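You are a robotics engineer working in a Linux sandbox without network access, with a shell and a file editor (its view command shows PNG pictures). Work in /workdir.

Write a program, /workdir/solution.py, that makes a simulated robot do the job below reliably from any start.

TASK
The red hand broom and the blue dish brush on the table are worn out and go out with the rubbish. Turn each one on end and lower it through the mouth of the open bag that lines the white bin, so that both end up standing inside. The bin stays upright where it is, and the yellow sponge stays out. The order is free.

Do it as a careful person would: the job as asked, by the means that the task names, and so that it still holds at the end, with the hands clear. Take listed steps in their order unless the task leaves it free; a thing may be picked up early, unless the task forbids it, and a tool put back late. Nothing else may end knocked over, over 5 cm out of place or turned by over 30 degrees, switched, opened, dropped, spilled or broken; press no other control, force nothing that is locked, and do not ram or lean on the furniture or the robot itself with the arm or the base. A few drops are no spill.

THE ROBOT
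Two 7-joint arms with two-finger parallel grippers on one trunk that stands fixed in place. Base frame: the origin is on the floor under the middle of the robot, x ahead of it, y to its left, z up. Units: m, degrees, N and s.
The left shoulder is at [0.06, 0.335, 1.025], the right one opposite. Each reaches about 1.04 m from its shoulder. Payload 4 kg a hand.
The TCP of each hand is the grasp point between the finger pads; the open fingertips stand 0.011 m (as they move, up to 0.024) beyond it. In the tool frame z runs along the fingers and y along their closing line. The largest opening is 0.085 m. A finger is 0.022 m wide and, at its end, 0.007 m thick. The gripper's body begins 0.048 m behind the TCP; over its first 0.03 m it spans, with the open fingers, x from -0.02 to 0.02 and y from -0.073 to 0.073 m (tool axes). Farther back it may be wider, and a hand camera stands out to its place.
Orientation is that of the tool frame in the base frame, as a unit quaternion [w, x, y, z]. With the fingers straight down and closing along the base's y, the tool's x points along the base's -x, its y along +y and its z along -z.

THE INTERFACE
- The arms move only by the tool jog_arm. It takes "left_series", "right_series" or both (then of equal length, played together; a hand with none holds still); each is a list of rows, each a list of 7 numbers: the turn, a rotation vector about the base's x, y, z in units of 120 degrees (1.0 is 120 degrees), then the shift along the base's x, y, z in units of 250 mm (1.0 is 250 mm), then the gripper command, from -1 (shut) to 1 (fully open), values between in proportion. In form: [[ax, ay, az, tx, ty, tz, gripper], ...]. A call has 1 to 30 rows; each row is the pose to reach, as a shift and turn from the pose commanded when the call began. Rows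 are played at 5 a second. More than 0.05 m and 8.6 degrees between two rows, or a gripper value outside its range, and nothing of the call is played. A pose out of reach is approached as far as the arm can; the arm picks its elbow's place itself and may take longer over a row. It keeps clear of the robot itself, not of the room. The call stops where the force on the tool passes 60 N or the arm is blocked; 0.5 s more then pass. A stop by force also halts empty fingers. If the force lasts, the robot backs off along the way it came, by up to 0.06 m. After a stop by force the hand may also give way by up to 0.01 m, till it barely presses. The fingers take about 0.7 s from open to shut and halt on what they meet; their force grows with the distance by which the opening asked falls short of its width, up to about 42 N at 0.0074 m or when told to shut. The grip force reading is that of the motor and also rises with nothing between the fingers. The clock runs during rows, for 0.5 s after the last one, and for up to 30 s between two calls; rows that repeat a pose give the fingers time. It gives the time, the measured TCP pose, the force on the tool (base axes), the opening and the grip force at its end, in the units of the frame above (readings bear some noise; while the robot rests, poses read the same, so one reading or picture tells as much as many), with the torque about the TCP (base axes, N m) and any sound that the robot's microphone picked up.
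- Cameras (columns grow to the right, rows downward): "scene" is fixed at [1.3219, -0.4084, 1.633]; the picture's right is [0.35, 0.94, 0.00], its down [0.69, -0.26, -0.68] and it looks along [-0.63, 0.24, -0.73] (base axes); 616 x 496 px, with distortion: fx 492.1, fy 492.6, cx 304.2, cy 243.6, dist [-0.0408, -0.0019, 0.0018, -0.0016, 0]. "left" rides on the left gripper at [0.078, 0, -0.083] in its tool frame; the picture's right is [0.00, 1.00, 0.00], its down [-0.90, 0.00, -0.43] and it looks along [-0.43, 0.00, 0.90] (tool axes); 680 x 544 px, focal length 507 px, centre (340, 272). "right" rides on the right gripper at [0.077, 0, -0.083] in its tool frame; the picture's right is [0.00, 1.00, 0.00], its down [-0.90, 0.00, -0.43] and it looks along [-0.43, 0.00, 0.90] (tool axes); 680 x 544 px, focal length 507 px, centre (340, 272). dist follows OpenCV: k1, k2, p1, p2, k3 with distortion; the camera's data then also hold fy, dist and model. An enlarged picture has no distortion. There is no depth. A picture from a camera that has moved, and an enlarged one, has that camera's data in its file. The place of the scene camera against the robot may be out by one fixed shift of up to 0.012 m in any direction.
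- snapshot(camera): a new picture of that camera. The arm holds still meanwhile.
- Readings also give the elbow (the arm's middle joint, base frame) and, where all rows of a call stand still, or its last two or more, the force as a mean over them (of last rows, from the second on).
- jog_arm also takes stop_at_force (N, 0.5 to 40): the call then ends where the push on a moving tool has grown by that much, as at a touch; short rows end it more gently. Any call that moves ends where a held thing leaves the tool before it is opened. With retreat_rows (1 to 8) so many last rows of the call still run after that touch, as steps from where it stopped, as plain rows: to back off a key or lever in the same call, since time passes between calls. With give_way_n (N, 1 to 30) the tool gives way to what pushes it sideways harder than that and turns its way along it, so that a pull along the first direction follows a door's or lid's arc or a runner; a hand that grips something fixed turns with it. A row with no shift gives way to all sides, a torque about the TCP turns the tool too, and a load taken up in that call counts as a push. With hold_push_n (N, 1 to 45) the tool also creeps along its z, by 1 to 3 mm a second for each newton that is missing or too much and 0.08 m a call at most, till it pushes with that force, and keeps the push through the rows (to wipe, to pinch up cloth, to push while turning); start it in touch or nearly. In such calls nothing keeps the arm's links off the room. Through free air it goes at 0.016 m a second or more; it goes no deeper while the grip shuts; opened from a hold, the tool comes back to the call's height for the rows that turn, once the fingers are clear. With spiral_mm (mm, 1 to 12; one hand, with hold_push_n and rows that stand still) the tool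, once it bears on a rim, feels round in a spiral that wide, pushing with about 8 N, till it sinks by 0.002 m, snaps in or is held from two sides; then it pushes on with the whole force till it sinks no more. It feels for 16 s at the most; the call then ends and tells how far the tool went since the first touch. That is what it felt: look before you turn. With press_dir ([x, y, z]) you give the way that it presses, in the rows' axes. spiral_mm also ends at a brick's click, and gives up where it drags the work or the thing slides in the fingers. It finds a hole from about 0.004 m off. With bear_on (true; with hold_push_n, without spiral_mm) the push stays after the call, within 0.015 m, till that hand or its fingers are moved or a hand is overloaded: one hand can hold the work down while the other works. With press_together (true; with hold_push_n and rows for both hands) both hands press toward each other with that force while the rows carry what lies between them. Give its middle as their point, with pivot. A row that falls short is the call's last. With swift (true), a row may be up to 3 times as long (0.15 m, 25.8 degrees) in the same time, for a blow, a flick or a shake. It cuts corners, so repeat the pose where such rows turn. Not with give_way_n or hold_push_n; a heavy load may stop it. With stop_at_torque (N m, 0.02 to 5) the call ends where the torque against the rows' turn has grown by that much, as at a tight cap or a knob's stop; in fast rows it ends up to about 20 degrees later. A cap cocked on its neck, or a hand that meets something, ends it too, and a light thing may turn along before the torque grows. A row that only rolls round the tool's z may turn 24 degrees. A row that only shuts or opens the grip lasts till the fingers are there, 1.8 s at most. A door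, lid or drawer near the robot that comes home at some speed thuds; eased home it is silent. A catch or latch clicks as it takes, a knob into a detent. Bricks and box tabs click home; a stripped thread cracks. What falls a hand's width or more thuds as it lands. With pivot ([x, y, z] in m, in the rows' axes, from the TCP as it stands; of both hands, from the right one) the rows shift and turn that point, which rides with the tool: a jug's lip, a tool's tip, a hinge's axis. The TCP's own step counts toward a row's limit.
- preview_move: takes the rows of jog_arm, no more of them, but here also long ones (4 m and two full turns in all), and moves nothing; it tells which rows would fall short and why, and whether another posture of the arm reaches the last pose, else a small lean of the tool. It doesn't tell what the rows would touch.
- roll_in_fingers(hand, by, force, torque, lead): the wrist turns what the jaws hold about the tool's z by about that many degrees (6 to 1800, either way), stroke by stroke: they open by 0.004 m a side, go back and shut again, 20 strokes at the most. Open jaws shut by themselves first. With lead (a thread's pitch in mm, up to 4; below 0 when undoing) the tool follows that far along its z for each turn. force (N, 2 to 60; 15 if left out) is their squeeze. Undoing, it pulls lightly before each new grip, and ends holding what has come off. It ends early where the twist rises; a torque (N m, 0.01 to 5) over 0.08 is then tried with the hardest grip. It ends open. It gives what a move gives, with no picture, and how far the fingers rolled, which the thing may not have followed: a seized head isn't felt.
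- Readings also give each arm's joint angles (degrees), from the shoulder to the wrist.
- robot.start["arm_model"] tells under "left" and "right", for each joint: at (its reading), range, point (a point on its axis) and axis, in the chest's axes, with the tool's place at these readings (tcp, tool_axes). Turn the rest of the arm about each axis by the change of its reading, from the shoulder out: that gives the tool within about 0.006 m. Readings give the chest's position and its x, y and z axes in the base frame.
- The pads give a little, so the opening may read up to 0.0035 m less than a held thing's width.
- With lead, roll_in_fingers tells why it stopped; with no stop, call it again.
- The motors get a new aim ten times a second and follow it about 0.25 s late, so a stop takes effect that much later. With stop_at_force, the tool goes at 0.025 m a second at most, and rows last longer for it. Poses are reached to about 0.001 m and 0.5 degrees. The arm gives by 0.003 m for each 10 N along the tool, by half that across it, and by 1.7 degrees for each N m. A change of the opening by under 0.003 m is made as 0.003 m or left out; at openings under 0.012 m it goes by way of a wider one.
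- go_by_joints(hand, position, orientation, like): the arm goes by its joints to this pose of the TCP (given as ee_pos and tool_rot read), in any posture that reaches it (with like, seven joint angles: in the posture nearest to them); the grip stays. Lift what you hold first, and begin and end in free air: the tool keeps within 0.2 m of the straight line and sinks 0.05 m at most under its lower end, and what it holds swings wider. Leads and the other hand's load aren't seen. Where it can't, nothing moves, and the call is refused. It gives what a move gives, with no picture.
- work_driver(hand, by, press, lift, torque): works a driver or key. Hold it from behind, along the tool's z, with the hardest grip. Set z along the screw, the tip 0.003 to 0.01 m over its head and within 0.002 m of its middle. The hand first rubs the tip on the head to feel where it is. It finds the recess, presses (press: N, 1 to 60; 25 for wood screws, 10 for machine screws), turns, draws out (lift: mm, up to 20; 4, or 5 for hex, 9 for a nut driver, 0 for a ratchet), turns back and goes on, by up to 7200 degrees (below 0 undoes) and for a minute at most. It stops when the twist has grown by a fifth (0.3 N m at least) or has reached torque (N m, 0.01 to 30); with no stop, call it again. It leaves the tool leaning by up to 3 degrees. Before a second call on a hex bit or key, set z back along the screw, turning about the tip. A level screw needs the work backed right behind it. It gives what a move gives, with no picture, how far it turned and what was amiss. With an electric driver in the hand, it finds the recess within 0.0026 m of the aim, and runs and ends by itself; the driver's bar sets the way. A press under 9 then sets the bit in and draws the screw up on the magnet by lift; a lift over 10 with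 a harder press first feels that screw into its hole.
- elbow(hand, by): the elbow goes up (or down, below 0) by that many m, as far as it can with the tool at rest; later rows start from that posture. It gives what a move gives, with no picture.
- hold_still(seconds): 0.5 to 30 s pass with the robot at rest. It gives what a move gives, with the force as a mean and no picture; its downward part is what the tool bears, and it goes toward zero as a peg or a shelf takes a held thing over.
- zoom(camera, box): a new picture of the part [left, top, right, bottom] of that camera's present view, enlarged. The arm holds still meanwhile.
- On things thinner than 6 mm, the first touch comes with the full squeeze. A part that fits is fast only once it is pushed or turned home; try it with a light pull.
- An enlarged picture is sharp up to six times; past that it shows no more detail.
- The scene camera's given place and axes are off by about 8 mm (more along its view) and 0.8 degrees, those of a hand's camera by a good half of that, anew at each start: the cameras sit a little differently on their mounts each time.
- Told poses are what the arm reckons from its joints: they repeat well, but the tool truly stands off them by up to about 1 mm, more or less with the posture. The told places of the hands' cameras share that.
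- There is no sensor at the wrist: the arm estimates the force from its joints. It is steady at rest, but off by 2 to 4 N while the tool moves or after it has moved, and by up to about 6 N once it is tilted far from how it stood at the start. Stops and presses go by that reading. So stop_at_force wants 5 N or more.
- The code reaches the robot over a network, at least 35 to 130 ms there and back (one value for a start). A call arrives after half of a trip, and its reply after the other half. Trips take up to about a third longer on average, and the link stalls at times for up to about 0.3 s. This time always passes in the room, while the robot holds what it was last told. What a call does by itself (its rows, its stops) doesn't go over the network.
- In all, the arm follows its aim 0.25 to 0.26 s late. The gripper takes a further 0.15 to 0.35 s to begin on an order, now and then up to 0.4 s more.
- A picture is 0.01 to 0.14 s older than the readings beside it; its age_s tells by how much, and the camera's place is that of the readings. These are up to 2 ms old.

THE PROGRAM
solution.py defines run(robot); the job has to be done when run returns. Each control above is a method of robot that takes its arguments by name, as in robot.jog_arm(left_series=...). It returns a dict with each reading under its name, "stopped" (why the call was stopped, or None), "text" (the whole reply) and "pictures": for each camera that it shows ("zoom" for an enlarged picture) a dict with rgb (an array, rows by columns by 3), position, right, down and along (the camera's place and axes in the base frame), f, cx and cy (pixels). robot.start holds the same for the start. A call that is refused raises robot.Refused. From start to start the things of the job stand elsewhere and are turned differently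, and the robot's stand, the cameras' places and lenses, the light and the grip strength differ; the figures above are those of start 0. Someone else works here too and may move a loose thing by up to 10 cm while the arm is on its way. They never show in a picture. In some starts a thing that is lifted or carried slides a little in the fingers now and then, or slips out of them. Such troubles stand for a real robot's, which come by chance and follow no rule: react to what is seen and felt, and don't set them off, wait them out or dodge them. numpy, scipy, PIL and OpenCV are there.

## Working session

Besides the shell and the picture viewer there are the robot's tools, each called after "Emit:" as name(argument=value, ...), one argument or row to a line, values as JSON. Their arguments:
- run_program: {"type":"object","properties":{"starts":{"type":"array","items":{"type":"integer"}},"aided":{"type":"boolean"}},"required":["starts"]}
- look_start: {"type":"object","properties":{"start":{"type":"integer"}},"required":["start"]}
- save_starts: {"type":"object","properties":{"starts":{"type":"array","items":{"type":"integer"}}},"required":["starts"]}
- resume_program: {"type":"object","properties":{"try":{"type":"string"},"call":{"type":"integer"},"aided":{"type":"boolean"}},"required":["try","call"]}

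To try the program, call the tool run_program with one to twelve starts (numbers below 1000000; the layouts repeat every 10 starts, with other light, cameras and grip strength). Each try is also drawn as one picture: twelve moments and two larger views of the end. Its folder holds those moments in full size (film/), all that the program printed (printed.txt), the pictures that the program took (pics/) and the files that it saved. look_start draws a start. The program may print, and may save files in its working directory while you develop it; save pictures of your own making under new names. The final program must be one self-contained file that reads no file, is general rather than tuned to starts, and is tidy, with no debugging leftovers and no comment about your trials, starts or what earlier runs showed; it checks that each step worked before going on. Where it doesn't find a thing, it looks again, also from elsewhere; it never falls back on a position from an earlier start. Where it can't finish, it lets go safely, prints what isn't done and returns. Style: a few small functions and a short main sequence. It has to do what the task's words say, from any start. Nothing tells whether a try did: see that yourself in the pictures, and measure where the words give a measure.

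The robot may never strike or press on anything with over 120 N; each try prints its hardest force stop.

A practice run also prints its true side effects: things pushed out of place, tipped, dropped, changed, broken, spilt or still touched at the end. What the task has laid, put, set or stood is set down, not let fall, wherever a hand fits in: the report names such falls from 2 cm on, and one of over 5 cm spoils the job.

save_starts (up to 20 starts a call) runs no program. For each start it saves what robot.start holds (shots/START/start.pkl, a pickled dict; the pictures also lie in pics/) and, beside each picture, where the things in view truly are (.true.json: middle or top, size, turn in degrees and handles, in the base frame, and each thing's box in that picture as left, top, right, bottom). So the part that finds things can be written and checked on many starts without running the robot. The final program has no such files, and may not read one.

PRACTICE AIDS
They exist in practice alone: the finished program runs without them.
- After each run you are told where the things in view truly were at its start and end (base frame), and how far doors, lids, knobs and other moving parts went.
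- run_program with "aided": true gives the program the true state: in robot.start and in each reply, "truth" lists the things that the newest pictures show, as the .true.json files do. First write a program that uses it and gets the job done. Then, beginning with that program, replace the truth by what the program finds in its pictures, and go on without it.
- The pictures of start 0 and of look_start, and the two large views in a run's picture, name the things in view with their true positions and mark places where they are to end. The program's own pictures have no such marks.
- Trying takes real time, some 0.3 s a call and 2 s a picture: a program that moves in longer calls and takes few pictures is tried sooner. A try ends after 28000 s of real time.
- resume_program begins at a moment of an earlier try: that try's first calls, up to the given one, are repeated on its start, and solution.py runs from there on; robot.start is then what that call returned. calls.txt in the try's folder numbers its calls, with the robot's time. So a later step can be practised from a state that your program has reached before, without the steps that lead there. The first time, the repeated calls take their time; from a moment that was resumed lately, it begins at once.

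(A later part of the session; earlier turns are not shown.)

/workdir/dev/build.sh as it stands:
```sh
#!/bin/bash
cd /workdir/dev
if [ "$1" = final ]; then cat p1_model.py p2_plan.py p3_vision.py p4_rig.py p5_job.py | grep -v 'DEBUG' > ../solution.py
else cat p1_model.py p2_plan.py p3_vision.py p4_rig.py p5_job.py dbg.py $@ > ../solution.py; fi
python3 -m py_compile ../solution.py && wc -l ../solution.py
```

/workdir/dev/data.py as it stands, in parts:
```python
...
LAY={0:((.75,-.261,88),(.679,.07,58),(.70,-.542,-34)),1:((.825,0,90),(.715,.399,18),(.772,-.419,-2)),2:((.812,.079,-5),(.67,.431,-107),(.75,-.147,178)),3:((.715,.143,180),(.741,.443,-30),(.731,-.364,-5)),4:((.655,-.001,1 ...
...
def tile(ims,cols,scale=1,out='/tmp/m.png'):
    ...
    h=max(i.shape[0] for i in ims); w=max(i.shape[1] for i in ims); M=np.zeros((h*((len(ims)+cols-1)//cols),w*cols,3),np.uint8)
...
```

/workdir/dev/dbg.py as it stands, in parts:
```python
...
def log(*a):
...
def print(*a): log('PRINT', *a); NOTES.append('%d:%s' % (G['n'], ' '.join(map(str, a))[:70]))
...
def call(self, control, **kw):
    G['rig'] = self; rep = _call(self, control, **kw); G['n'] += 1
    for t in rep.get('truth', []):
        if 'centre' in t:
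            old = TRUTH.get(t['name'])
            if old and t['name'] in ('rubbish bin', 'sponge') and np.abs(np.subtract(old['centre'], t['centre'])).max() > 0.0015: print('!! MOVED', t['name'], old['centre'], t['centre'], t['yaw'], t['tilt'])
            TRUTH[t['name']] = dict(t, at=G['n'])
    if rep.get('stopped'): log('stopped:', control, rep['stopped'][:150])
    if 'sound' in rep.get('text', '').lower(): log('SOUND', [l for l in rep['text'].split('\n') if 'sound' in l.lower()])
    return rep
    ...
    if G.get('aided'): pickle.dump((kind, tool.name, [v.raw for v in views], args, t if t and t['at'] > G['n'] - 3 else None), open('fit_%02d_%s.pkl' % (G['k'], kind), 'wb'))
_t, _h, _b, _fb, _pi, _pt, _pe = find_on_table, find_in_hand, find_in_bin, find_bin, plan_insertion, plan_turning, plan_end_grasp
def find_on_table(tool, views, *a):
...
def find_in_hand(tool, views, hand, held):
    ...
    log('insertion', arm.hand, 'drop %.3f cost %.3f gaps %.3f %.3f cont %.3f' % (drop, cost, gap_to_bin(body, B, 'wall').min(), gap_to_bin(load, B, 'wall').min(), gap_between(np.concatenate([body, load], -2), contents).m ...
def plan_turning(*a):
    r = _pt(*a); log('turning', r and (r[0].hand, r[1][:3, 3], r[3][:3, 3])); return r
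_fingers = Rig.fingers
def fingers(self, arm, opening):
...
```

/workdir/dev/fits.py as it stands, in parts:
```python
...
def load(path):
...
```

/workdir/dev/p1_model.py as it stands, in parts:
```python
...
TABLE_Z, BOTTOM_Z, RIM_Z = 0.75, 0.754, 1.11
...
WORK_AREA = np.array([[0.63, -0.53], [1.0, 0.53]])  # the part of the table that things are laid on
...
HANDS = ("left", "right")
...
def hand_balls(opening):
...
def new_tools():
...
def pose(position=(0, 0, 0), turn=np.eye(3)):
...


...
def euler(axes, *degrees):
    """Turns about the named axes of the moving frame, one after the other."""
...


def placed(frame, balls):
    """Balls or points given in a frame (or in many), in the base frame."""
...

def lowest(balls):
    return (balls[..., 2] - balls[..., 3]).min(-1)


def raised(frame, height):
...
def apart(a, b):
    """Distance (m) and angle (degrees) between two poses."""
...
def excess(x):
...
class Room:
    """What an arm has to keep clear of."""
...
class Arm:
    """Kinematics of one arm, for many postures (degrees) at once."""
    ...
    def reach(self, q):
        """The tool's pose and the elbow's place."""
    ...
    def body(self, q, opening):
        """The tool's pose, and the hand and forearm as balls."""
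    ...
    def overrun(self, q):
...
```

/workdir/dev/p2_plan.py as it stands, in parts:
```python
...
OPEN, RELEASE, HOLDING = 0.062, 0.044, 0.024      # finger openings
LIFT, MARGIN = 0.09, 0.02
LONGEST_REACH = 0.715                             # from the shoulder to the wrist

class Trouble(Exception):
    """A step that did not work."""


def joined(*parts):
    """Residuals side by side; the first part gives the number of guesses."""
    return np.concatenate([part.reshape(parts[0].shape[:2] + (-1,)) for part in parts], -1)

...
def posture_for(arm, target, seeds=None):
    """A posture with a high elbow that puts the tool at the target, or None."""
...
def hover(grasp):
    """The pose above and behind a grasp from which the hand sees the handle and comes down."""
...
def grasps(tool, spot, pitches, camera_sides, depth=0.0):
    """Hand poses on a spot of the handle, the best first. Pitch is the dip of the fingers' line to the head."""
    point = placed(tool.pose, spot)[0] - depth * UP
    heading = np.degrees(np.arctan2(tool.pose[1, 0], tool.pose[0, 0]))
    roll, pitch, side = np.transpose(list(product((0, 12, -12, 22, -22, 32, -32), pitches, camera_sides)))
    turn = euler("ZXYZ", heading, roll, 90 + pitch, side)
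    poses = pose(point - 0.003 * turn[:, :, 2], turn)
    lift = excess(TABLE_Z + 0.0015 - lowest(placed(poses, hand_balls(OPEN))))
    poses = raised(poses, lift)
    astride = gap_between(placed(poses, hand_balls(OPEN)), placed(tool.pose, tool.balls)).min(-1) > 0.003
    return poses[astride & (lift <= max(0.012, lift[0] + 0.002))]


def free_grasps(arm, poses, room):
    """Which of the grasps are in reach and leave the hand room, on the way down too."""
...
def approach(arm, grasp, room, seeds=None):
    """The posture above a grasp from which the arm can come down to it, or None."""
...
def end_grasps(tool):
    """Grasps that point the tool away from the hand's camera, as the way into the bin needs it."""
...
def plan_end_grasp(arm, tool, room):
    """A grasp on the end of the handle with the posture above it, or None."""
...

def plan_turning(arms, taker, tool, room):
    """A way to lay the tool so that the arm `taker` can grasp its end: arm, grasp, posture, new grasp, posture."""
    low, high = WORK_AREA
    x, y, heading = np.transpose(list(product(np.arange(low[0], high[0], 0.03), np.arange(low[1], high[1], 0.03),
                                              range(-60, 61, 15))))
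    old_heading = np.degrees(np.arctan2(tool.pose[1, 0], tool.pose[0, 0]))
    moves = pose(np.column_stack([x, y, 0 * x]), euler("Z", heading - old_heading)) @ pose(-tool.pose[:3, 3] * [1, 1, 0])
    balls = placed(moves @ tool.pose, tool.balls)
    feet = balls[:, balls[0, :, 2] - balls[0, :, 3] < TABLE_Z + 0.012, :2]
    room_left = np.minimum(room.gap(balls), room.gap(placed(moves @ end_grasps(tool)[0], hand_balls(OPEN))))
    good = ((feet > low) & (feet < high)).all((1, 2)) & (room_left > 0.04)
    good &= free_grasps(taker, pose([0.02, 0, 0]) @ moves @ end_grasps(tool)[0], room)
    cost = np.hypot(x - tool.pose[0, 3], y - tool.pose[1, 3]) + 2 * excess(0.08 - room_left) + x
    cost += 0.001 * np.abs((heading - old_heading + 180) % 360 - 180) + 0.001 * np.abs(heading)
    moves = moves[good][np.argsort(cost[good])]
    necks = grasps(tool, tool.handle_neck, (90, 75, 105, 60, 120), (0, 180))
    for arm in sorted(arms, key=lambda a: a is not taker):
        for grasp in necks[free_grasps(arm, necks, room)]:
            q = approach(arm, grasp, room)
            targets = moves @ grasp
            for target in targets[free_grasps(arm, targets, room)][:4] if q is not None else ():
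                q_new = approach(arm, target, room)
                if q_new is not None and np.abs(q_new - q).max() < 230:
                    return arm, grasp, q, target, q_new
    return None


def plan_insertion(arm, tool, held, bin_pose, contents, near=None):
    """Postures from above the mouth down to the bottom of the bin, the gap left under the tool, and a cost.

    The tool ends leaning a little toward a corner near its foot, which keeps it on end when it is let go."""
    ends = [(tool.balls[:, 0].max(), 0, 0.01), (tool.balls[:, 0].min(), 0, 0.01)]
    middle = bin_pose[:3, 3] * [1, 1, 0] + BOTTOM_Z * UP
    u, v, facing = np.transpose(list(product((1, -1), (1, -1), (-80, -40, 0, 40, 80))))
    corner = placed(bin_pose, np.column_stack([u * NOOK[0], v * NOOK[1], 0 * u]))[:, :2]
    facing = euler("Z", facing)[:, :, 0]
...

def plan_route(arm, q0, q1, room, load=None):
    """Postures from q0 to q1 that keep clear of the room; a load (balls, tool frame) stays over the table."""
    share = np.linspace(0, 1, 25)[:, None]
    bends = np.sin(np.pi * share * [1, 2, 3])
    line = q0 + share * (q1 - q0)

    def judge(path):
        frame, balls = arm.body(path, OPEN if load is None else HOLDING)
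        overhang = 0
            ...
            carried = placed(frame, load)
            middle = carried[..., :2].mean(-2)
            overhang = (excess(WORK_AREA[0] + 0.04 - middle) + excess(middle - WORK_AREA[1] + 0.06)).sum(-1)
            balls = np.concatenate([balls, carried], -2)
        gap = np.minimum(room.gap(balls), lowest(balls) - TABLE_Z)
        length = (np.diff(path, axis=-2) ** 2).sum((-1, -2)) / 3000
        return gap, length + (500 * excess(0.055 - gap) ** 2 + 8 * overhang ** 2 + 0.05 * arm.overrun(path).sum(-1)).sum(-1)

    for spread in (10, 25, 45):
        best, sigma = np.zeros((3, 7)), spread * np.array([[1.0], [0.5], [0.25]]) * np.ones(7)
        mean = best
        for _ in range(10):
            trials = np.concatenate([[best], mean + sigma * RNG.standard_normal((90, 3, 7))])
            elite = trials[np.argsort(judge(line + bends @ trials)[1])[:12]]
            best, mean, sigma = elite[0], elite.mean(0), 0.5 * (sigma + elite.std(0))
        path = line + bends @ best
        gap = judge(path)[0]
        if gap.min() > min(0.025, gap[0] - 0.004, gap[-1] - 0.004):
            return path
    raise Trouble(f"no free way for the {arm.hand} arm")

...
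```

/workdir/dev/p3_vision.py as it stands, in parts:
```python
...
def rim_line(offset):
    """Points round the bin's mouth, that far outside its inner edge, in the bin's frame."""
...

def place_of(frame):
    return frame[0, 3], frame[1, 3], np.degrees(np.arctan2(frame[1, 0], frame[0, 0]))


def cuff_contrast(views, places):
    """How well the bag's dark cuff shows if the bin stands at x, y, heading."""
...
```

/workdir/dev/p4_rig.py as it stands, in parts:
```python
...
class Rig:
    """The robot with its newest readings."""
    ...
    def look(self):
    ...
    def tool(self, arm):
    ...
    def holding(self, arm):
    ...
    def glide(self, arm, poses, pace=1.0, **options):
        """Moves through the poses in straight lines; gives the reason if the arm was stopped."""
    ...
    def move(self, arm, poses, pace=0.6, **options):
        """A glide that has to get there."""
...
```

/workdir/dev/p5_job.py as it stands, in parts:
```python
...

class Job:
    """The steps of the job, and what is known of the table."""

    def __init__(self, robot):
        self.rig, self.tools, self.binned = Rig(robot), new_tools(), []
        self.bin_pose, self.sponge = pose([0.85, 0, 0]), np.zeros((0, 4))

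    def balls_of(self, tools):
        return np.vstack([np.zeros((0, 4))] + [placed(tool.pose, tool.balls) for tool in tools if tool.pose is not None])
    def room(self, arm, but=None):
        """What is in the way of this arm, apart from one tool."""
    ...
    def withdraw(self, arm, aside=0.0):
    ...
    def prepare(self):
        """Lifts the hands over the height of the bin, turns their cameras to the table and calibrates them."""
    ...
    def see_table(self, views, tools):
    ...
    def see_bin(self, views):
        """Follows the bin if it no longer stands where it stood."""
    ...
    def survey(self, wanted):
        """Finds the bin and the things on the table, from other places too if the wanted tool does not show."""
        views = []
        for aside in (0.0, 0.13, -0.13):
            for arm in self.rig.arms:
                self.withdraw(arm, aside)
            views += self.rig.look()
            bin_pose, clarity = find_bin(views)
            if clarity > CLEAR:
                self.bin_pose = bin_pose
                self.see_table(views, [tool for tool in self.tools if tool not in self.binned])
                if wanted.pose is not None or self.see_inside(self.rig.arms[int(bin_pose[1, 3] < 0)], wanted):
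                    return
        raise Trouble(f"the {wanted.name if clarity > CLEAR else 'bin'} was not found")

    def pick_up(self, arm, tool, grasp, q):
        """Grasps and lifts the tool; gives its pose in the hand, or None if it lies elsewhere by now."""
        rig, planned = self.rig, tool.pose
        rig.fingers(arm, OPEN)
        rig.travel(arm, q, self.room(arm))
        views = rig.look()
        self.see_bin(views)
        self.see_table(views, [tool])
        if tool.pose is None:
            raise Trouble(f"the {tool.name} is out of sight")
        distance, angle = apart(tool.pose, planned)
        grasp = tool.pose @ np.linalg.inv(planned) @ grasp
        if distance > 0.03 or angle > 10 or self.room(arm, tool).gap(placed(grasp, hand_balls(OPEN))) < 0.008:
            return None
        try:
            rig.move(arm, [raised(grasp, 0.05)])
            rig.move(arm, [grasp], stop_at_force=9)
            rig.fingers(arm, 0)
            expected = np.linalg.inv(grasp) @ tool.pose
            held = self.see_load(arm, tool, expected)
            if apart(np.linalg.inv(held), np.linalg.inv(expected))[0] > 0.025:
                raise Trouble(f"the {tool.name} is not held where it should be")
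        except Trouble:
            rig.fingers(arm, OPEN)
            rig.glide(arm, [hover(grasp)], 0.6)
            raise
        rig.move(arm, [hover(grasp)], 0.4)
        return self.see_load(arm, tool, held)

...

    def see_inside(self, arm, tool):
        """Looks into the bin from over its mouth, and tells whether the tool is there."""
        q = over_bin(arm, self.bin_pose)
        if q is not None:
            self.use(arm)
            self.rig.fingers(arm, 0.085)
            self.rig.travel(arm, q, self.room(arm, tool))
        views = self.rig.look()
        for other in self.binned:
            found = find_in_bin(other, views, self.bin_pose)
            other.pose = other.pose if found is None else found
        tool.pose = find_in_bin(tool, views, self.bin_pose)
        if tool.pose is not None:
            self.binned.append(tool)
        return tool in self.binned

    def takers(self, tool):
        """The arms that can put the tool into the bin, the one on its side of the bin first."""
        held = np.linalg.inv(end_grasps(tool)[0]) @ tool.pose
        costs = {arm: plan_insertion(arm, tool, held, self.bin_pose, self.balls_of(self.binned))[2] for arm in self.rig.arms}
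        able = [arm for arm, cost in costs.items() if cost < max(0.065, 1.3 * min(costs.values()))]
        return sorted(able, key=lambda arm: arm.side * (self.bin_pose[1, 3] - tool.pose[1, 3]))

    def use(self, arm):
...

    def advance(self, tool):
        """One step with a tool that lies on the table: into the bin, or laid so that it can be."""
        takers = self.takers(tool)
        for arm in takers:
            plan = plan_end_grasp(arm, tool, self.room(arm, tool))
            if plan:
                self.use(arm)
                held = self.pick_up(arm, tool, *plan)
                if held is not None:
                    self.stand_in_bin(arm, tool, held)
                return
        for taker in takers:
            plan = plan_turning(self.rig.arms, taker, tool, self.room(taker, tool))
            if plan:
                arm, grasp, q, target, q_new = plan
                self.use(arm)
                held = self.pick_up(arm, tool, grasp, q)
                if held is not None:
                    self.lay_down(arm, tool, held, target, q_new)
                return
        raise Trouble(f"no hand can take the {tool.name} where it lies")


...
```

```bash
cd /workdir/dev; python3 - <<'EOF'
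s=open('p2_plan.py').read()
s=s.replace("LIFT, MARGIN = 0.09, 0.02\n","LIFT, MARGIN = 0.09, 0.014                        # how high a tool is lifted; the room a hand needs\n")
a=s.index("def plan_turning"); b=s.index("def plan_insertion")
s=s[:a]+'''def better_places(arm, tool, next_grasp, room):
    """Moves over the table after which the arm can take the tool by the given grasp, the best first."""
    low, high = WORK_AREA
    x, y, heading = np.transpose(list(product(np.arange(low[0], 0.82, 0.03), np.arange(low[1], high[1], 0.04), range(-180, 180, 15))))
    turn = (heading - place_of(tool.pose)[2] + 180) % 360 - 180
    moves = pose(np.column_stack([x, y, 0 * x]), euler("Z", turn)) @ pose(-tool.pose[:3, 3] * [1, 1, 0])
    balls = placed(moves @ tool.pose, tool.balls)
    feet = balls[:, balls[0, :, 2] - balls[0, :, 3] < TABLE_Z + 0.012, :2]
    room_left = np.minimum(room.gap(balls), room.gap(placed(moves @ next_grasp, hand_balls(OPEN))))
    good = ((feet > low) & (feet < high)).all((1, 2)) & (room_left > 0.04)
    good[good] = free_grasps(arm, pose([0.02, 0, 0]) @ moves[good] @ next_grasp, room)
    cost = np.hypot(x - tool.pose[0, 3], y - tool.pose[1, 3]) + 2 * excess(0.08 - room_left) + np.abs(x - 0.68)
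    cost += 0.001 * (np.abs(turn) + np.abs(heading) + 5 * excess(np.abs(heading) - 60))
    return moves[good][np.argsort(cost[good])]


def plan_relaying(arms, tool, moves, room):
    """A way to make one of the moves: the arm, its grasp and posture, and the same for the new place; or None."""
    for hold, arm in product(tool.holds, arms):
        poses = grasps(tool, hold, (90, 75, 105, 60, 120, 45, 135), (0, 180))
        for grasp in poses[free_grasps(arm, poses, room)][:30]:
            targets = moves[:300] @ grasp
            targets = targets[free_grasps(arm, targets, room)][:3]
            q = approach(arm, grasp, room) if len(targets) else None
            for target in () if q is None else targets:
                q_new = approach(arm, target, room)
                if q_new is not None and np.abs(q_new - q).max() < 230:
                    return arm, grasp, q, target, q_new
    return None


'''+s[b:]
a=s.index("def plan_route"); b=s.index("    for spread in (10, 25, 45):")
s=s[:a]+'''def fall_risk(load):
    """How far from the safe middle of the table a carried tool would land; on a slant it tumbles toward its upper end."""
    height = excess(lowest(load) - TABLE_Z)
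    axis = (load[..., 0, :3] - load[..., -1, :3]) / 0.25
    x, y = np.moveaxis(load[..., :2].mean(-2) + 0.8 * np.sqrt(height)[..., None] * axis[..., :2] * axis[..., 2:], -1, 0)
    return np.minimum(1, height / 0.2) * np.hypot(x - 0.76, excess(np.abs(y) - 0.42))


def plan_route(arm, q0, q1, room, load=None):
    """Postures from q0 to q1 that keep clear of the room; a load (balls, tool frame) stays over the table."""
    share = np.linspace(0, 1, 25)[:, None]
    bends = np.sin(np.pi * share * [1, 2, 3])
    line = q0 + share * (q1 - q0)

    def judge(path):
        frame, balls = arm.body(path, OPEN if load is None else HOLDING)
        risk = 0
        if load is not None:
            carried = placed(frame, load)
            risk, balls = fall_risk(carried), np.concatenate([balls, carried], -2)
        gap = np.minimum(room.gap(balls), lowest(balls) - TABLE_Z)
        length = (np.diff(path, axis=-2) ** 2).sum((-1, -2)) / 3000
        return gap, length + (500 * excess(0.055 - gap) ** 2 + 12 * risk ** 2 + 0.05 * arm.overrun(path).sum(-1)).sum(-1)

'''+s[b:]
s=s.replace("        for _ in range(10):\n            trials","        for _ in range(10 if load is None else 20):\n            trials")
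open('p2_plan.py','w').write(s)
s=open('p3_vision.py').read()
f='''def place_of(frame):
    return frame[0, 3], frame[1, 3], np.degrees(np.arctan2(frame[1, 0], frame[0, 0]))


'''
s=s.replace(f,''); open('p3_vision.py','w').write(s)
s=open('p1_model.py').read()
s=s.replace("def lowest(balls):",f.replace("frame):\n","frame):\n    \"\"\"x, y and heading.\"\"\"\n")+"def lowest(balls):")
open('p1_model.py','w').write(s)
s=open('p2_plan.py').read()
s=s.replace("    heading = np.degrees(np.arctan2(tool.pose[1, 0], tool.pose[0, 0]))\n","").replace('euler("ZXYZ", heading, roll','euler("ZXYZ", place_of(tool.pose)[2], roll')
open('p2_plan.py','w').write(s)
EOF
cat > t_route.py <<'EOF'
from fits import *
import fits
def draw(img,arm,path,tool,held,B):
    F=arm.reach(path)[0]; S=330
    top=lambda p:(int(260-p[1]*S),int(400-(p[0]-.15)*S)); side=lambda p:(int(500+(p[0]-.3)*S),int(380-(p[2]-.7)*S))
    cv2.rectangle(img,top((.57,.65)),top((1.25,-.65)),(120,120,120)); cv2.line(img,side((.57,0,.75)),side((1.1,0,.75)),(120,120,120)); cv2.line(img,side((.57,0,1.11)),side((1.1,0,1.11)),(60,60,120))
    for p in placed(B,rim_line(0)): cv2.circle(img,top(p),1,(255,255,255))
    for i,f in enumerate(F[::2]):
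        e=placed(f@held,[(-.13,0,0),(.13,0,0)]); c=(255,20*i,0)
        for pr in (top,side): cv2.line(img,pr(e[0]),pr(e[1]),c,1); cv2.circle(img,pr(e[1]),3,c,-1)
ims=[]
for i,k,h,tp in ((0,0,1,None),(0,1,1,None),(1,0,1,None),(3,1,0,None),(8,0,1,(.69,-.29,63)),(9,0,1,None),(6,0,1,None),(4,1,0,(.66,.43,0))):
    st,v=look(i); arm=Arm(HANDS[h],st); x,y,yaw=LAY[i][0]; B=pose([x,y,0],euler('Z',yaw)); tool=new_tools()[k]; x,y,yaw=tp or LAY[i][2-k]
    tool.pose=pose([x,y,(.77,.789)[k]],euler('Z',yaw)); room=Room(B,np.zeros((0,4))); g,q=plan_end_grasp(arm,tool,room); held=np.linalg.inv(g)@tool.pose
    q0=posture_for(arm,raised(g,LIFT),[q]); q1=plan_insertion(arm,tool,held,B,np.zeros((0,4)))[0][0]; load=placed(held,tool.balls)
    t=time.time(); path=plan_route(arm,q0,q1,room,load); F=arm.reach(path)[0]; r=fall_risk(placed(F,load))
    T=sum(max(d/.04,a/8)/.7 for d,a in (apart(a,b) for a,b in zip(F[::2],F[2::2])))/5
    print(i,k,'t %.1f'%(time.time()-t),'dur %.1f'%T,(100*r).round().astype(int),q0.round(),q1.round())
    img=np.zeros((400,780,3),np.uint8); draw(img,arm,path,tool,held,B); ims.append(img)
tile(ims,2)
EOF
python3 t_route.py
```

```text
0 0 t 0.6 dur 9.2 [ 7 13 16 14 12  9  6  4  2  1  0  1  2  3  3  3  2  1  1  3  4  6  7  8  9] [ -6.  35.   0. 117. 118.  20.  40.] [-29.  28. -41.  41. -16.  71.  47.]
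0 1 t 0.6 dur 8.4 [ 4  4  3  1  1  2  1  0  0  1  1  0  0  0  0  0  0  0  0  0  0  1  5 10 16] [ 19.  38.   1.  94. -52.  29. -98.] [-39.  25. -59.  50.  -2.  57.  32.]
1 0 t 0.6 dur 8.0 [2 2 2 1 1 1 0 0 0 0 0 0 0 0 0 0 1 0 0 0 0 0 1 1 2] [ -3.  37.  12. 112.  49. -16. 135.] [ 13.  39.  -2.  20. -27.  67.  33.]
3 1 t 0.7 dur 8.5 [ 2  1  1  2  3  3  4  3  2  0  1  2  3  2  1  0  2  3  3  3  1  3  8 14 20] [-30.  39.   2.  92. -52.  43. -82.] [-23.  13. -49.  63.   9.  44.   5.]
8 0 t 0.6 dur 6.4 [2 2 1 1 0 0 0 0 0 0 0 0 0 0 0 0 0 1 1 1 1 0 1 2 3] [-25.  48.   1.  85. -52.  59. -59.] [24. 35. -4. 25. -1. 62.  4.]
9 0 t 0.6 dur 7.5 [ 4  4  2  1  1  1  1  0  1  1  2  2  1  0  1  2  3  3  2  1  1  4  8 13 19] [-37.  35.   0. 117. -78.  40. -44.] [26.  3.  4. 76.  1. 39. -2.]
6 0 t 0.6 dur 7.7 [1 1 1 1 0 1 1 0 0 0 0 1 1 1 1 1 1 0 0 0 0 1 2 3 6] [ 15.  39.   4. 106.  79.  30.  59.] [  8.  38. -22.  20. -14.  73.  36.]
4 1 t 0.6 dur 8.5 [ 5  3  2  0  1  1  2  1  0  1  2  2  1  1  1  2  3  4  3  1  2  6 11 18 27] [ -42.   26.  -32.  125.  -58.   -4. -104.] [35.  4.  9. 74. -9. 37.  9.]
```

View /tmp/m.png

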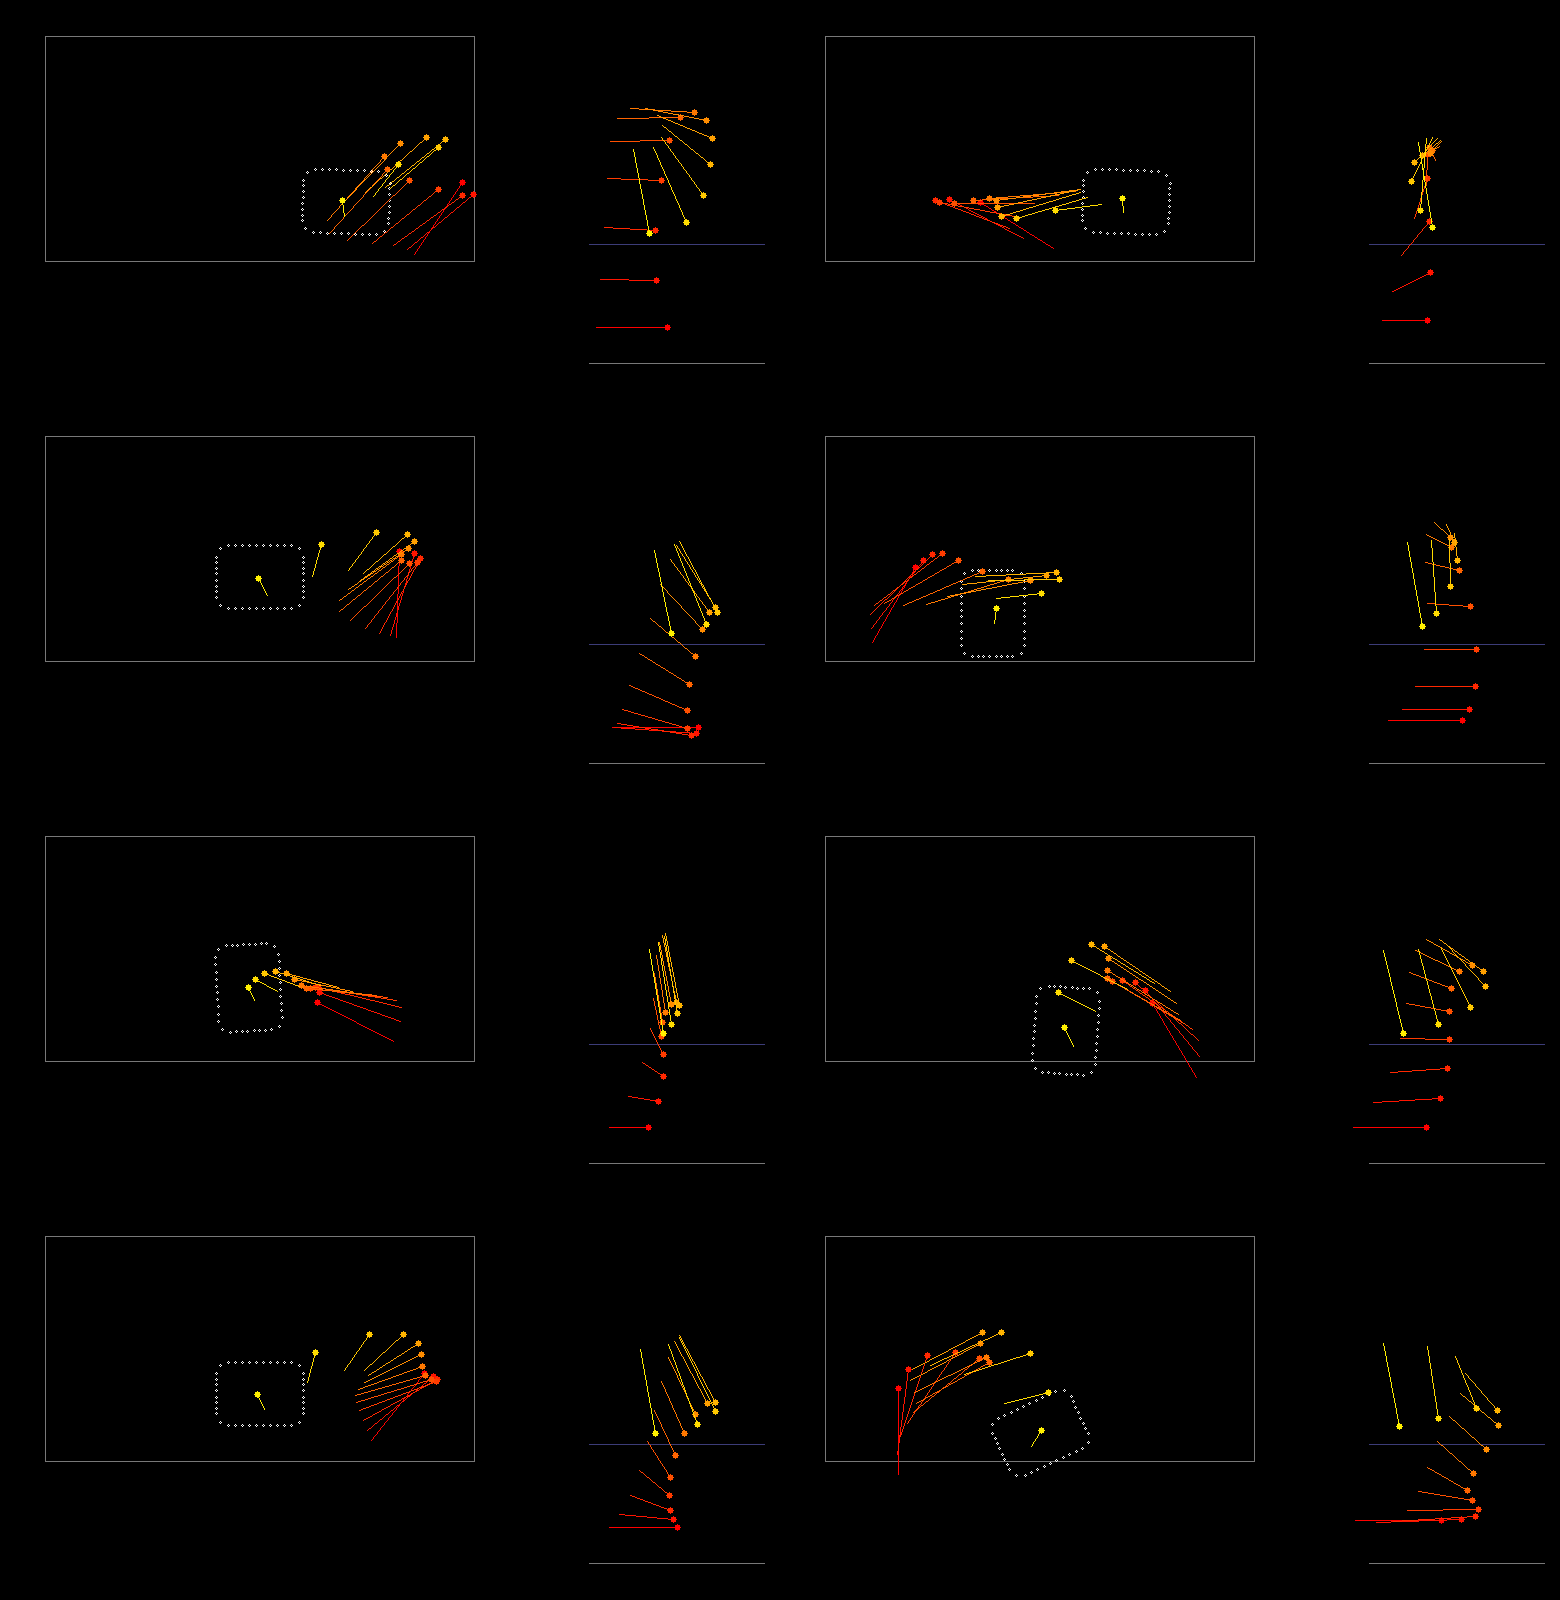

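```bash
cd /workdir/dev; python3 - <<'EOF'
s=open('p2_plan.py').read()
s=s.replace('''    """A step that did not work."""
''','''    """A step that did not work."""


class DeadEnd(Trouble):
    """A trouble that trying again does not mend."""
''')
s=s.replace("    return np.minimum(1, height / 0.2) * np.hypot(x - 0.76, excess(np.abs(y) - 0.42))",
"    return np.minimum(1, height / 0.2) * np.hypot(x - 0.76, excess(np.abs(y) - 0.42)) + excess(height - 0.44)")
open('p2_plan.py','w').write(s)
s=open('p5_job.py').read()
s=s.replace('''        raise Trouble(f"the {wanted.name if clarity''','''        raise DeadEnd(f"the {wanted.name if clarity''')
a=s.index("        try:\n            rig.move(arm, [raised(grasp, 0.05)])"); b=s.index("    def see_inside")
s=s[:a]+'''        held = np.linalg.inv(grasp) @ tool.pose
        try:
            rig.move(arm, [raised(grasp, 0.04)])
            rig.move(arm, [grasp], stop_at_force=9)
            rig.fingers(arm, 0)
            if apart(np.linalg.inv(self.see_load(arm, tool, held)), np.linalg.inv(held))[0] > 0.025:
                raise Trouble(f"the {tool.name} is not held where it should be")
        except Trouble:
            rig.fingers(arm, OPEN)
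            rig.glide(arm, [hover(grasp)], 0.6)
            raise
        rig.glide(arm, [raised(grasp, LIFT)], 0.5)
        return self.see_load(arm, tool, held)

    def see_load(self, arm, tool, held, views=None):
        """Checks the hold, and gives the tool's new pose in the hand if it has clearly slid or swung."""
        if not self.rig.holding(arm):
            raise Trouble(f"the {tool.name} is not in the hand")
        found = find_in_hand(tool, views or self.rig.look(), self.rig.tool(arm), held)
        distance, angle = (0, 0) if found is None else apart(np.linalg.inv(found), np.linalg.inv(held))
        return found if distance > 0.016 or angle > 6 else held

    def lay_down(self, arm, tool, held, target, q):
        """Carries the tool to a place on the table; wherever it gets, it lowers it until it rests before letting go."""
        rig = self.rig
        try:
            rig.travel(arm, q, self.room(arm, tool), placed(held, tool.balls))
            held = self.see_load(arm, tool, held)
            rig.move(arm, [raised(target, TABLE_Z + 0.025 - lowest(placed(target @ held, tool.balls)))], 0.5)
        finally:
            if rig.holding(arm):
                hand = rig.tool(arm)
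                rig.glide(arm, [raised(hand, TABLE_Z - 0.002 - lowest(placed(hand @ held, tool.balls)))], stop_at_force=6)
                rig.fingers(arm, OPEN)
                rig.glide(arm, [hover(rig.tool(arm))], 0.6)
        self.see_table(rig.look(), [tool])

    def bring_over_mouth(self, arm, tool, held):
        """Turns the tool on end over the bin; gives the way down, planned for the hold and bin as seen from there."""
        rig, contents = self.rig, self.balls_of(self.binned)
        path, drop, cost = plan_insertion(arm, tool, held, self.bin_pose, contents)
        for tries in range(4):
            if drop > 0.03 or cost > 0.3:
                break
            distance, angle = apart(rig.tool(arm), arm.reach(path[0])[0])
            if distance > 0.03 or angle > 10:
                rig.travel(arm, path[0], self.room(arm, tool), placed(held, tool.balls))
            elif tries:
                return arm.reach(path)[0], held
            views = rig.look()
            held = self.see_load(arm, tool, held, views)
            self.see_bin(views)
            path, drop, cost = plan_insertion(arm, tool, held, self.bin_pose, contents, path[-1])
        raise Trouble(f"the hand cannot follow the {tool.name} into the bin")

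    def stand_in_bin(self, arm, tool, held):
        """Lowers the tool until it stands on the bottom, lets go and draws the hand out."""
        rig = self.rig
        for _ in range(2):
            way, held = self.bring_over_mouth(arm, tool, held)
            rig.move(arm, way[:1], 0.5)
            for part, force in ((way[1:5], 8), (way[5:9], 8), (way[9:12], 8), ([*way[12:], raised(way[-1], -0.02)], 6)):
                if rig.glide(arm, part, stop_at_force=force):
                    break
            depth = rig.tool(arm)[2, 3]
            if depth < way[-1][2, 3] + 0.03 or not rig.holding(arm):
                rig.fingers(arm, RELEASE)
            rig.move(arm, [p for p in way[::-1] if p[2, 3] > depth + 0.01] or way[:1], 0.5)
            if not rig.holding(arm):
                if self.see_inside(arm, tool):
                    return
                raise Trouble(f"the {tool.name} does not show in the bin")
        raise Trouble(f"the {tool.name} was held up on its way down")

'''+s[b:]
s=s.replace("cost < max(0.065,","cost < max(0.075,")
a=s.index("    def advance(self, tool):")
s=s[:a]+'''    def carry(self, tool, arm, grasp, q, *new_place):
        """Takes the tool to a new place on the table, or else into the bin; it is put back if that fails."""
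        self.use(arm)
        held = self.pick_up(arm, tool, grasp, q)
        if held is not None and new_place:
            self.lay_down(arm, tool, held, *new_place)
        elif held is not None:
            try:
                self.stand_in_bin(arm, tool, held)
            finally:
                if self.rig.holding(arm):
                    self.lay_down(arm, tool, held, grasp, q)

    def next_step(self, tool):
        """A plan to take the tool into the bin, else to lay it ready for that, else to get it into the open."""
        arms, takers = self.rig.arms, self.takers(tool)
        for arm in takers:
            plan = plan_end_grasp(arm, tool, self.room(arm, tool))
            if plan:
                return arm, *plan
        from_above = grasps(tool, tool.holds[0], (90,), (0,))[0]
        for arm, next_grasp in [(arm, end_grasps(tool)[0]) for arm in takers] + [(arm, from_above) for arm in arms]:
            room = self.room(arm, tool)
            plan = plan_relaying(sorted(arms, key=lambda a: a is not arm), tool, better_places(arm, tool, next_grasp, room), room)
            if plan:
                return plan
        raise DeadEnd(f"no hand can take the {tool.name} where it lies")

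    def throw_out(self, tool):
        """Works on a tool until it is in the bin; after each trouble it is looked for anew."""
        tool.pose = None
        for _ in range(STEPS):
            try:
                if tool.pose is None:
                    self.survey(tool)
                else:
                    self.carry(tool, *self.next_step(tool))
            except Trouble as trouble:
                print(trouble)
                tool.pose = None
                if isinstance(trouble, DeadEnd):
                    return
            if tool in self.binned:
                return

    def finish(self):
        """Draws the hands back and tells what is not done."""
        for arm in self.rig.arms:
            try:
                self.withdraw(arm)
            except Trouble as trouble:
                print(trouble)
        for tool in self.tools:
            if tool not in self.binned:
                print(f"Not done: the {tool.name} is not in the bin.")
            elif abs(tool.pose[2, 0]) < np.cos(np.radians(50)):
                print(f"Not done: the {tool.name} lies in the bin and does not stand.")


def run(robot):
    job = Job(robot)
    job.prepare()
    for tool in 2 * job.tools:
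        if tool not in job.binned:
            job.throw_out(tool)
    job.finish()
'''
s=s.replace("class Job:",'''STEPS = 24      # the most looks and carries spent on a tool in one go


class Job:''')
open('p5_job.py','w').write(s)
s=open('dbg.py').read()
s=s.replace("plan_insertion, plan_turning, plan_end_grasp","plan_insertion, plan_relaying, plan_end_grasp").replace("def plan_turning(*a):\n    r = _pt(*a); log('turning', ","def plan_relaying(*a):\n    r = _pt(*a); log('relaying', len(a[2]), ")
s=s.replace("rep['stopped'][:150])","rep['stopped'][:90], [(rep.get(h + '_ee_pos'), rep.get(h + '_wrist_force')) for h in HANDS if h + '_series' in kw])")
open('dbg.py','w').write(s)
EOF
cat > x_stress.py <<'EOF'


# ======== practice only: let go at a random moment of a carry to exercise the recovery
SR = np.random.default_rng(); S = {'rows': None, 'n': {}}
_travel = Rig.travel
def travel(self, arm, q, room, load=None):
    if load is not None:
        k = len(load); S['n'].setdefault(k, 0)
        if S['n'][k] < 3 and arm.reach(q)[0][2, 3] > 1.15 and self.tool(arm)[2, 3] < 1.1: S.update(rows=int(SR.integers(2, 40)), arm=arm, load=load, k=k)
    try: _travel(self, arm, q, room, load)
    finally: S['rows'] = None
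Rig.travel = travel
_call2 = Rig.call
def call2(self, control, **kw):
    if S['rows'] is None or control != 'jog_arm': return _call2(self, control, **kw)
    arm = S['arm']; rows = kw[arm.hand + '_series']
    if S['rows'] >= len(rows): S['rows'] -= len(rows); return _call2(self, control, **kw)
    k = S['rows']; S['rows'] = None; S['n'][S['k']] += 1; o = self.tool(arm); r = np.array(rows[min(k + 2, len(rows) - 1)])
    rows = rows[:k] + [x[:6] + [2 * 0.03 / 0.085 - 1] for x in (rows + [rows[-1]] * 4)[k:k + 4]]
    rep = _call2(self, control, **{arm.hand + '_series': rows})
    L = placed(pose(o[:3, 3] + 0.25 * r[3:6], Rotation.from_rotvec(120 * r[:3], degrees=True).as_matrix() @ o[:3, :3]), S['load'])
    _call2(self, 'hold_still', seconds=2); self.fingers(arm, 0); t = _call2(self, 'snapshot', camera='scene')['truth']
    name = 'dish brush' if S['k'] == len(new_tools()[0].balls) else 'hand brush'
    log('DROP', name, '|', *L[:, :3].mean(0).round(3), '|', *((L[0, :3] - L[-1, :3]) / 0.25).round(2), '| %.3f |' % (lowest(L) - TABLE_Z), [x['centre'] for x in t if x['name'] == name])
    return dict(rep, stopped='practice drop')
Rig.call = call2
EOF
./build.sh x_stress.py
```

```text
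1101 ../solution.py
```

Emit:
run_program(
  starts=[2,6,13,1,4,5],
  aided=true,
)

```text
start 2: the program ran to its end; ended at 427 s after 278 calls; force stops 0; side effects: hand brush on the floor; hand brush was dropped, not set down; picture: runs/028_start2/film.png
truly, at the start (base frame, m): hand brush middle [0.67, 0.431, 0.789], turned -107.0 degrees; rubbish bin top [0.812, 0.079, 0.754], turned -5.0 degrees; dish brush middle [0.75, -0.147, 0.77], turned 178.0 degrees; rubbish bin middle [0.812, 0.079, 0.93], turned -5.0 degrees
truly, at the end (base frame, m): rubbish bin top [0.813, 0.086, 0.754], turned -5.0 degrees; dish brush middle [0.82, 0.087, 0.802], turned 146.0 degrees
65:the right arm stopped: practice drop | 83:!! MOVED rubbish bin [0.812, 0.079, 0.93] [0.813, 0.086, 0.93] -5.0 0 | 192:the left arm stopped: practice drop | 235:the hand broom was not found | 276:the hand broom was not found | 278:Not done: the dish brush lies in the bin and does not stand. | 278:Not done: the hand broom is not in the bin.

start 6: the program ran to its end; ended at 465 s after 296 calls; force stops 0; side effects: none; picture: runs/028_start6/film.png
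truly, at the start (base frame, m): hand brush middle [0.669, 0.596, 0.789], turned -116.0 degrees; dish brush middle [0.735, -0.418, 0.77], turned -38.0 degrees; rubbish bin middle [0.775, 0.0, 0.93], turned 90.0 degrees
truly, at the end (base frame, m): hand brush middle [0.698, 0.196, 0.885], turned 91.0 degrees; dish brush middle [0.728, -0.004, 0.817], turned 71.0 degrees
26:the dish brush is not in the hand | 53:the right arm stopped: practice drop | 143:the left arm stopped: practice drop | 267:the left arm stopped: practice drop | 275:!! MOVED rubbish bin [0.775, 0.0, 0.93] [0.774, -0.003, 0.93] 91.0 0 | 280:no hand can take the hand broom where it lies | 293:no hand can take the hand broom where it lies | 296:Not done: the hand broom is not in the bin.

start 13: the program ran to its end; ended at 385 s after 251 calls; force stops 0; side effects: none; picture: runs/028_start13/film.png
truly, at the start (base frame, m): hand brush middle [0.741, 0.443, 0.789], turned -30.0 degrees; dish brush middle [0.731, -0.364, 0.77], turned -5.0 degrees; rubbish bin middle [0.715, 0.143, 0.93], turned -180.0 degrees
truly, at the end (base frame, m): hand brush middle [0.777, 0.111, 0.897], turned 139.0 degrees; dish brush middle [0.878, -0.264, 0.763], turned -67.0 degrees
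26:the dish brush is not in the hand | 45:the dish brush is not in the hand | 72:the right arm stopped: practice drop | 87:!! MOVED sponge [0.975, -0.35, 0.766] [0.98, -0.349, 0.766] 91.0 0 | 89:the dish brush is not in the hand | 94:no hand can take the dish brush where it lies | 118:the left arm stopped: practice drop | 174:the left arm stopped: practice drop | 199:the left arm stopped: stopped in row 3 (left hand): the held thing lef | 251:no hand can take the dish brush where it lies | 251:Not done: the dish brush is not in the bin.

start 1: the program ran to its end; ended at 458 s after 297 calls; force stops 0; side effects: none; picture: runs/028_start1/film.png
truly, at the start (base frame, m): hand brush middle [0.715, 0.399, 0.789], turned 18.0 degrees; dish brush middle [0.772, -0.419, 0.77], turned -2.0 degrees
truly, at the end (base frame, m): hand brush middle [0.856, 0.005, 0.848], turned -130.0 degrees; dish brush middle [0.824, 0.003, 0.796], turned -59.0 degrees
36:the right arm stopped: practice drop | 91:the right arm stopped: practice drop | 149:the right arm stopped: practice drop | 229:!! MOVED rubbish bin [0.825, 0.0, 0.93] [0.833, -0.001, 0.93] 89.0 0

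start 4: the program ran to its end; ended at 444 s after 248 calls; force stops 0; side effects: dish brush was dropped, not set down; picture: runs/028_start4/film.png
truly, at the start (base frame, m): hand brush middle [0.686, 0.455, 0.789], turned 116.0 degrees; dish brush middle [0.702, -0.308, 0.77], turned -14.0 degrees; rubbish bin middle [0.655, -0.001, 0.93], turned 115.0 degrees
truly, at the end (base frame, m): hand brush middle [0.704, -0.046, 0.896], turned 162.0 degrees; dish brush middle [0.845, -0.455, 0.762], turned 60.0 degrees
26:the dish brush is not in the hand | 53:the right arm stopped: practice drop | 72:the dish brush is not in the hand | 85:no hand can take the dish brush where it lies | 141:the left arm stopped: practice drop | 172:the left arm stopped: practice drop | 245:no hand can take the dish brush where it lies | 248:Not done: the dish brush is not in the bin.

start 5: the program ran to its end; ended at 444 s after 295 calls; force stops 0; side effects: none; picture: runs/028_start5/film.png
truly, at the start (base frame, m): hand brush middle [0.757, 0.546, 0.789], turned -88.0 degrees; dish brush middle [0.67, -0.459, 0.77], turned 100.0 degrees; rubbish bin middle [0.732, -0.069, 0.93], turned 173.0 degrees
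truly, at the end (base frame, m): hand brush middle [0.793, -0.106, 0.897], turned 128.0 degrees; dish brush middle [1.011, -0.325, 0.783], turned 159.0 degrees
54:the dish brush is not in the hand | 84:the right arm stopped: practice drop | 107:!! MOVED sponge [0.925, -0.3, 0.766] [0.927, -0.299, 0.766] 90.0 0 | 110:the right arm stopped: practice drop | 126:!! MOVED sponge [0.927, -0.299, 0.765] [0.93, -0.294, 0.765] 89.0 0 | 131:the dish brush is not held where it should be | 137:no hand can take the dish brush where it lies | 209:the left arm stopped: practice drop | 295:no hand can take the dish brush where it lies | 295:Not done: the dish brush is not in the bin.
```

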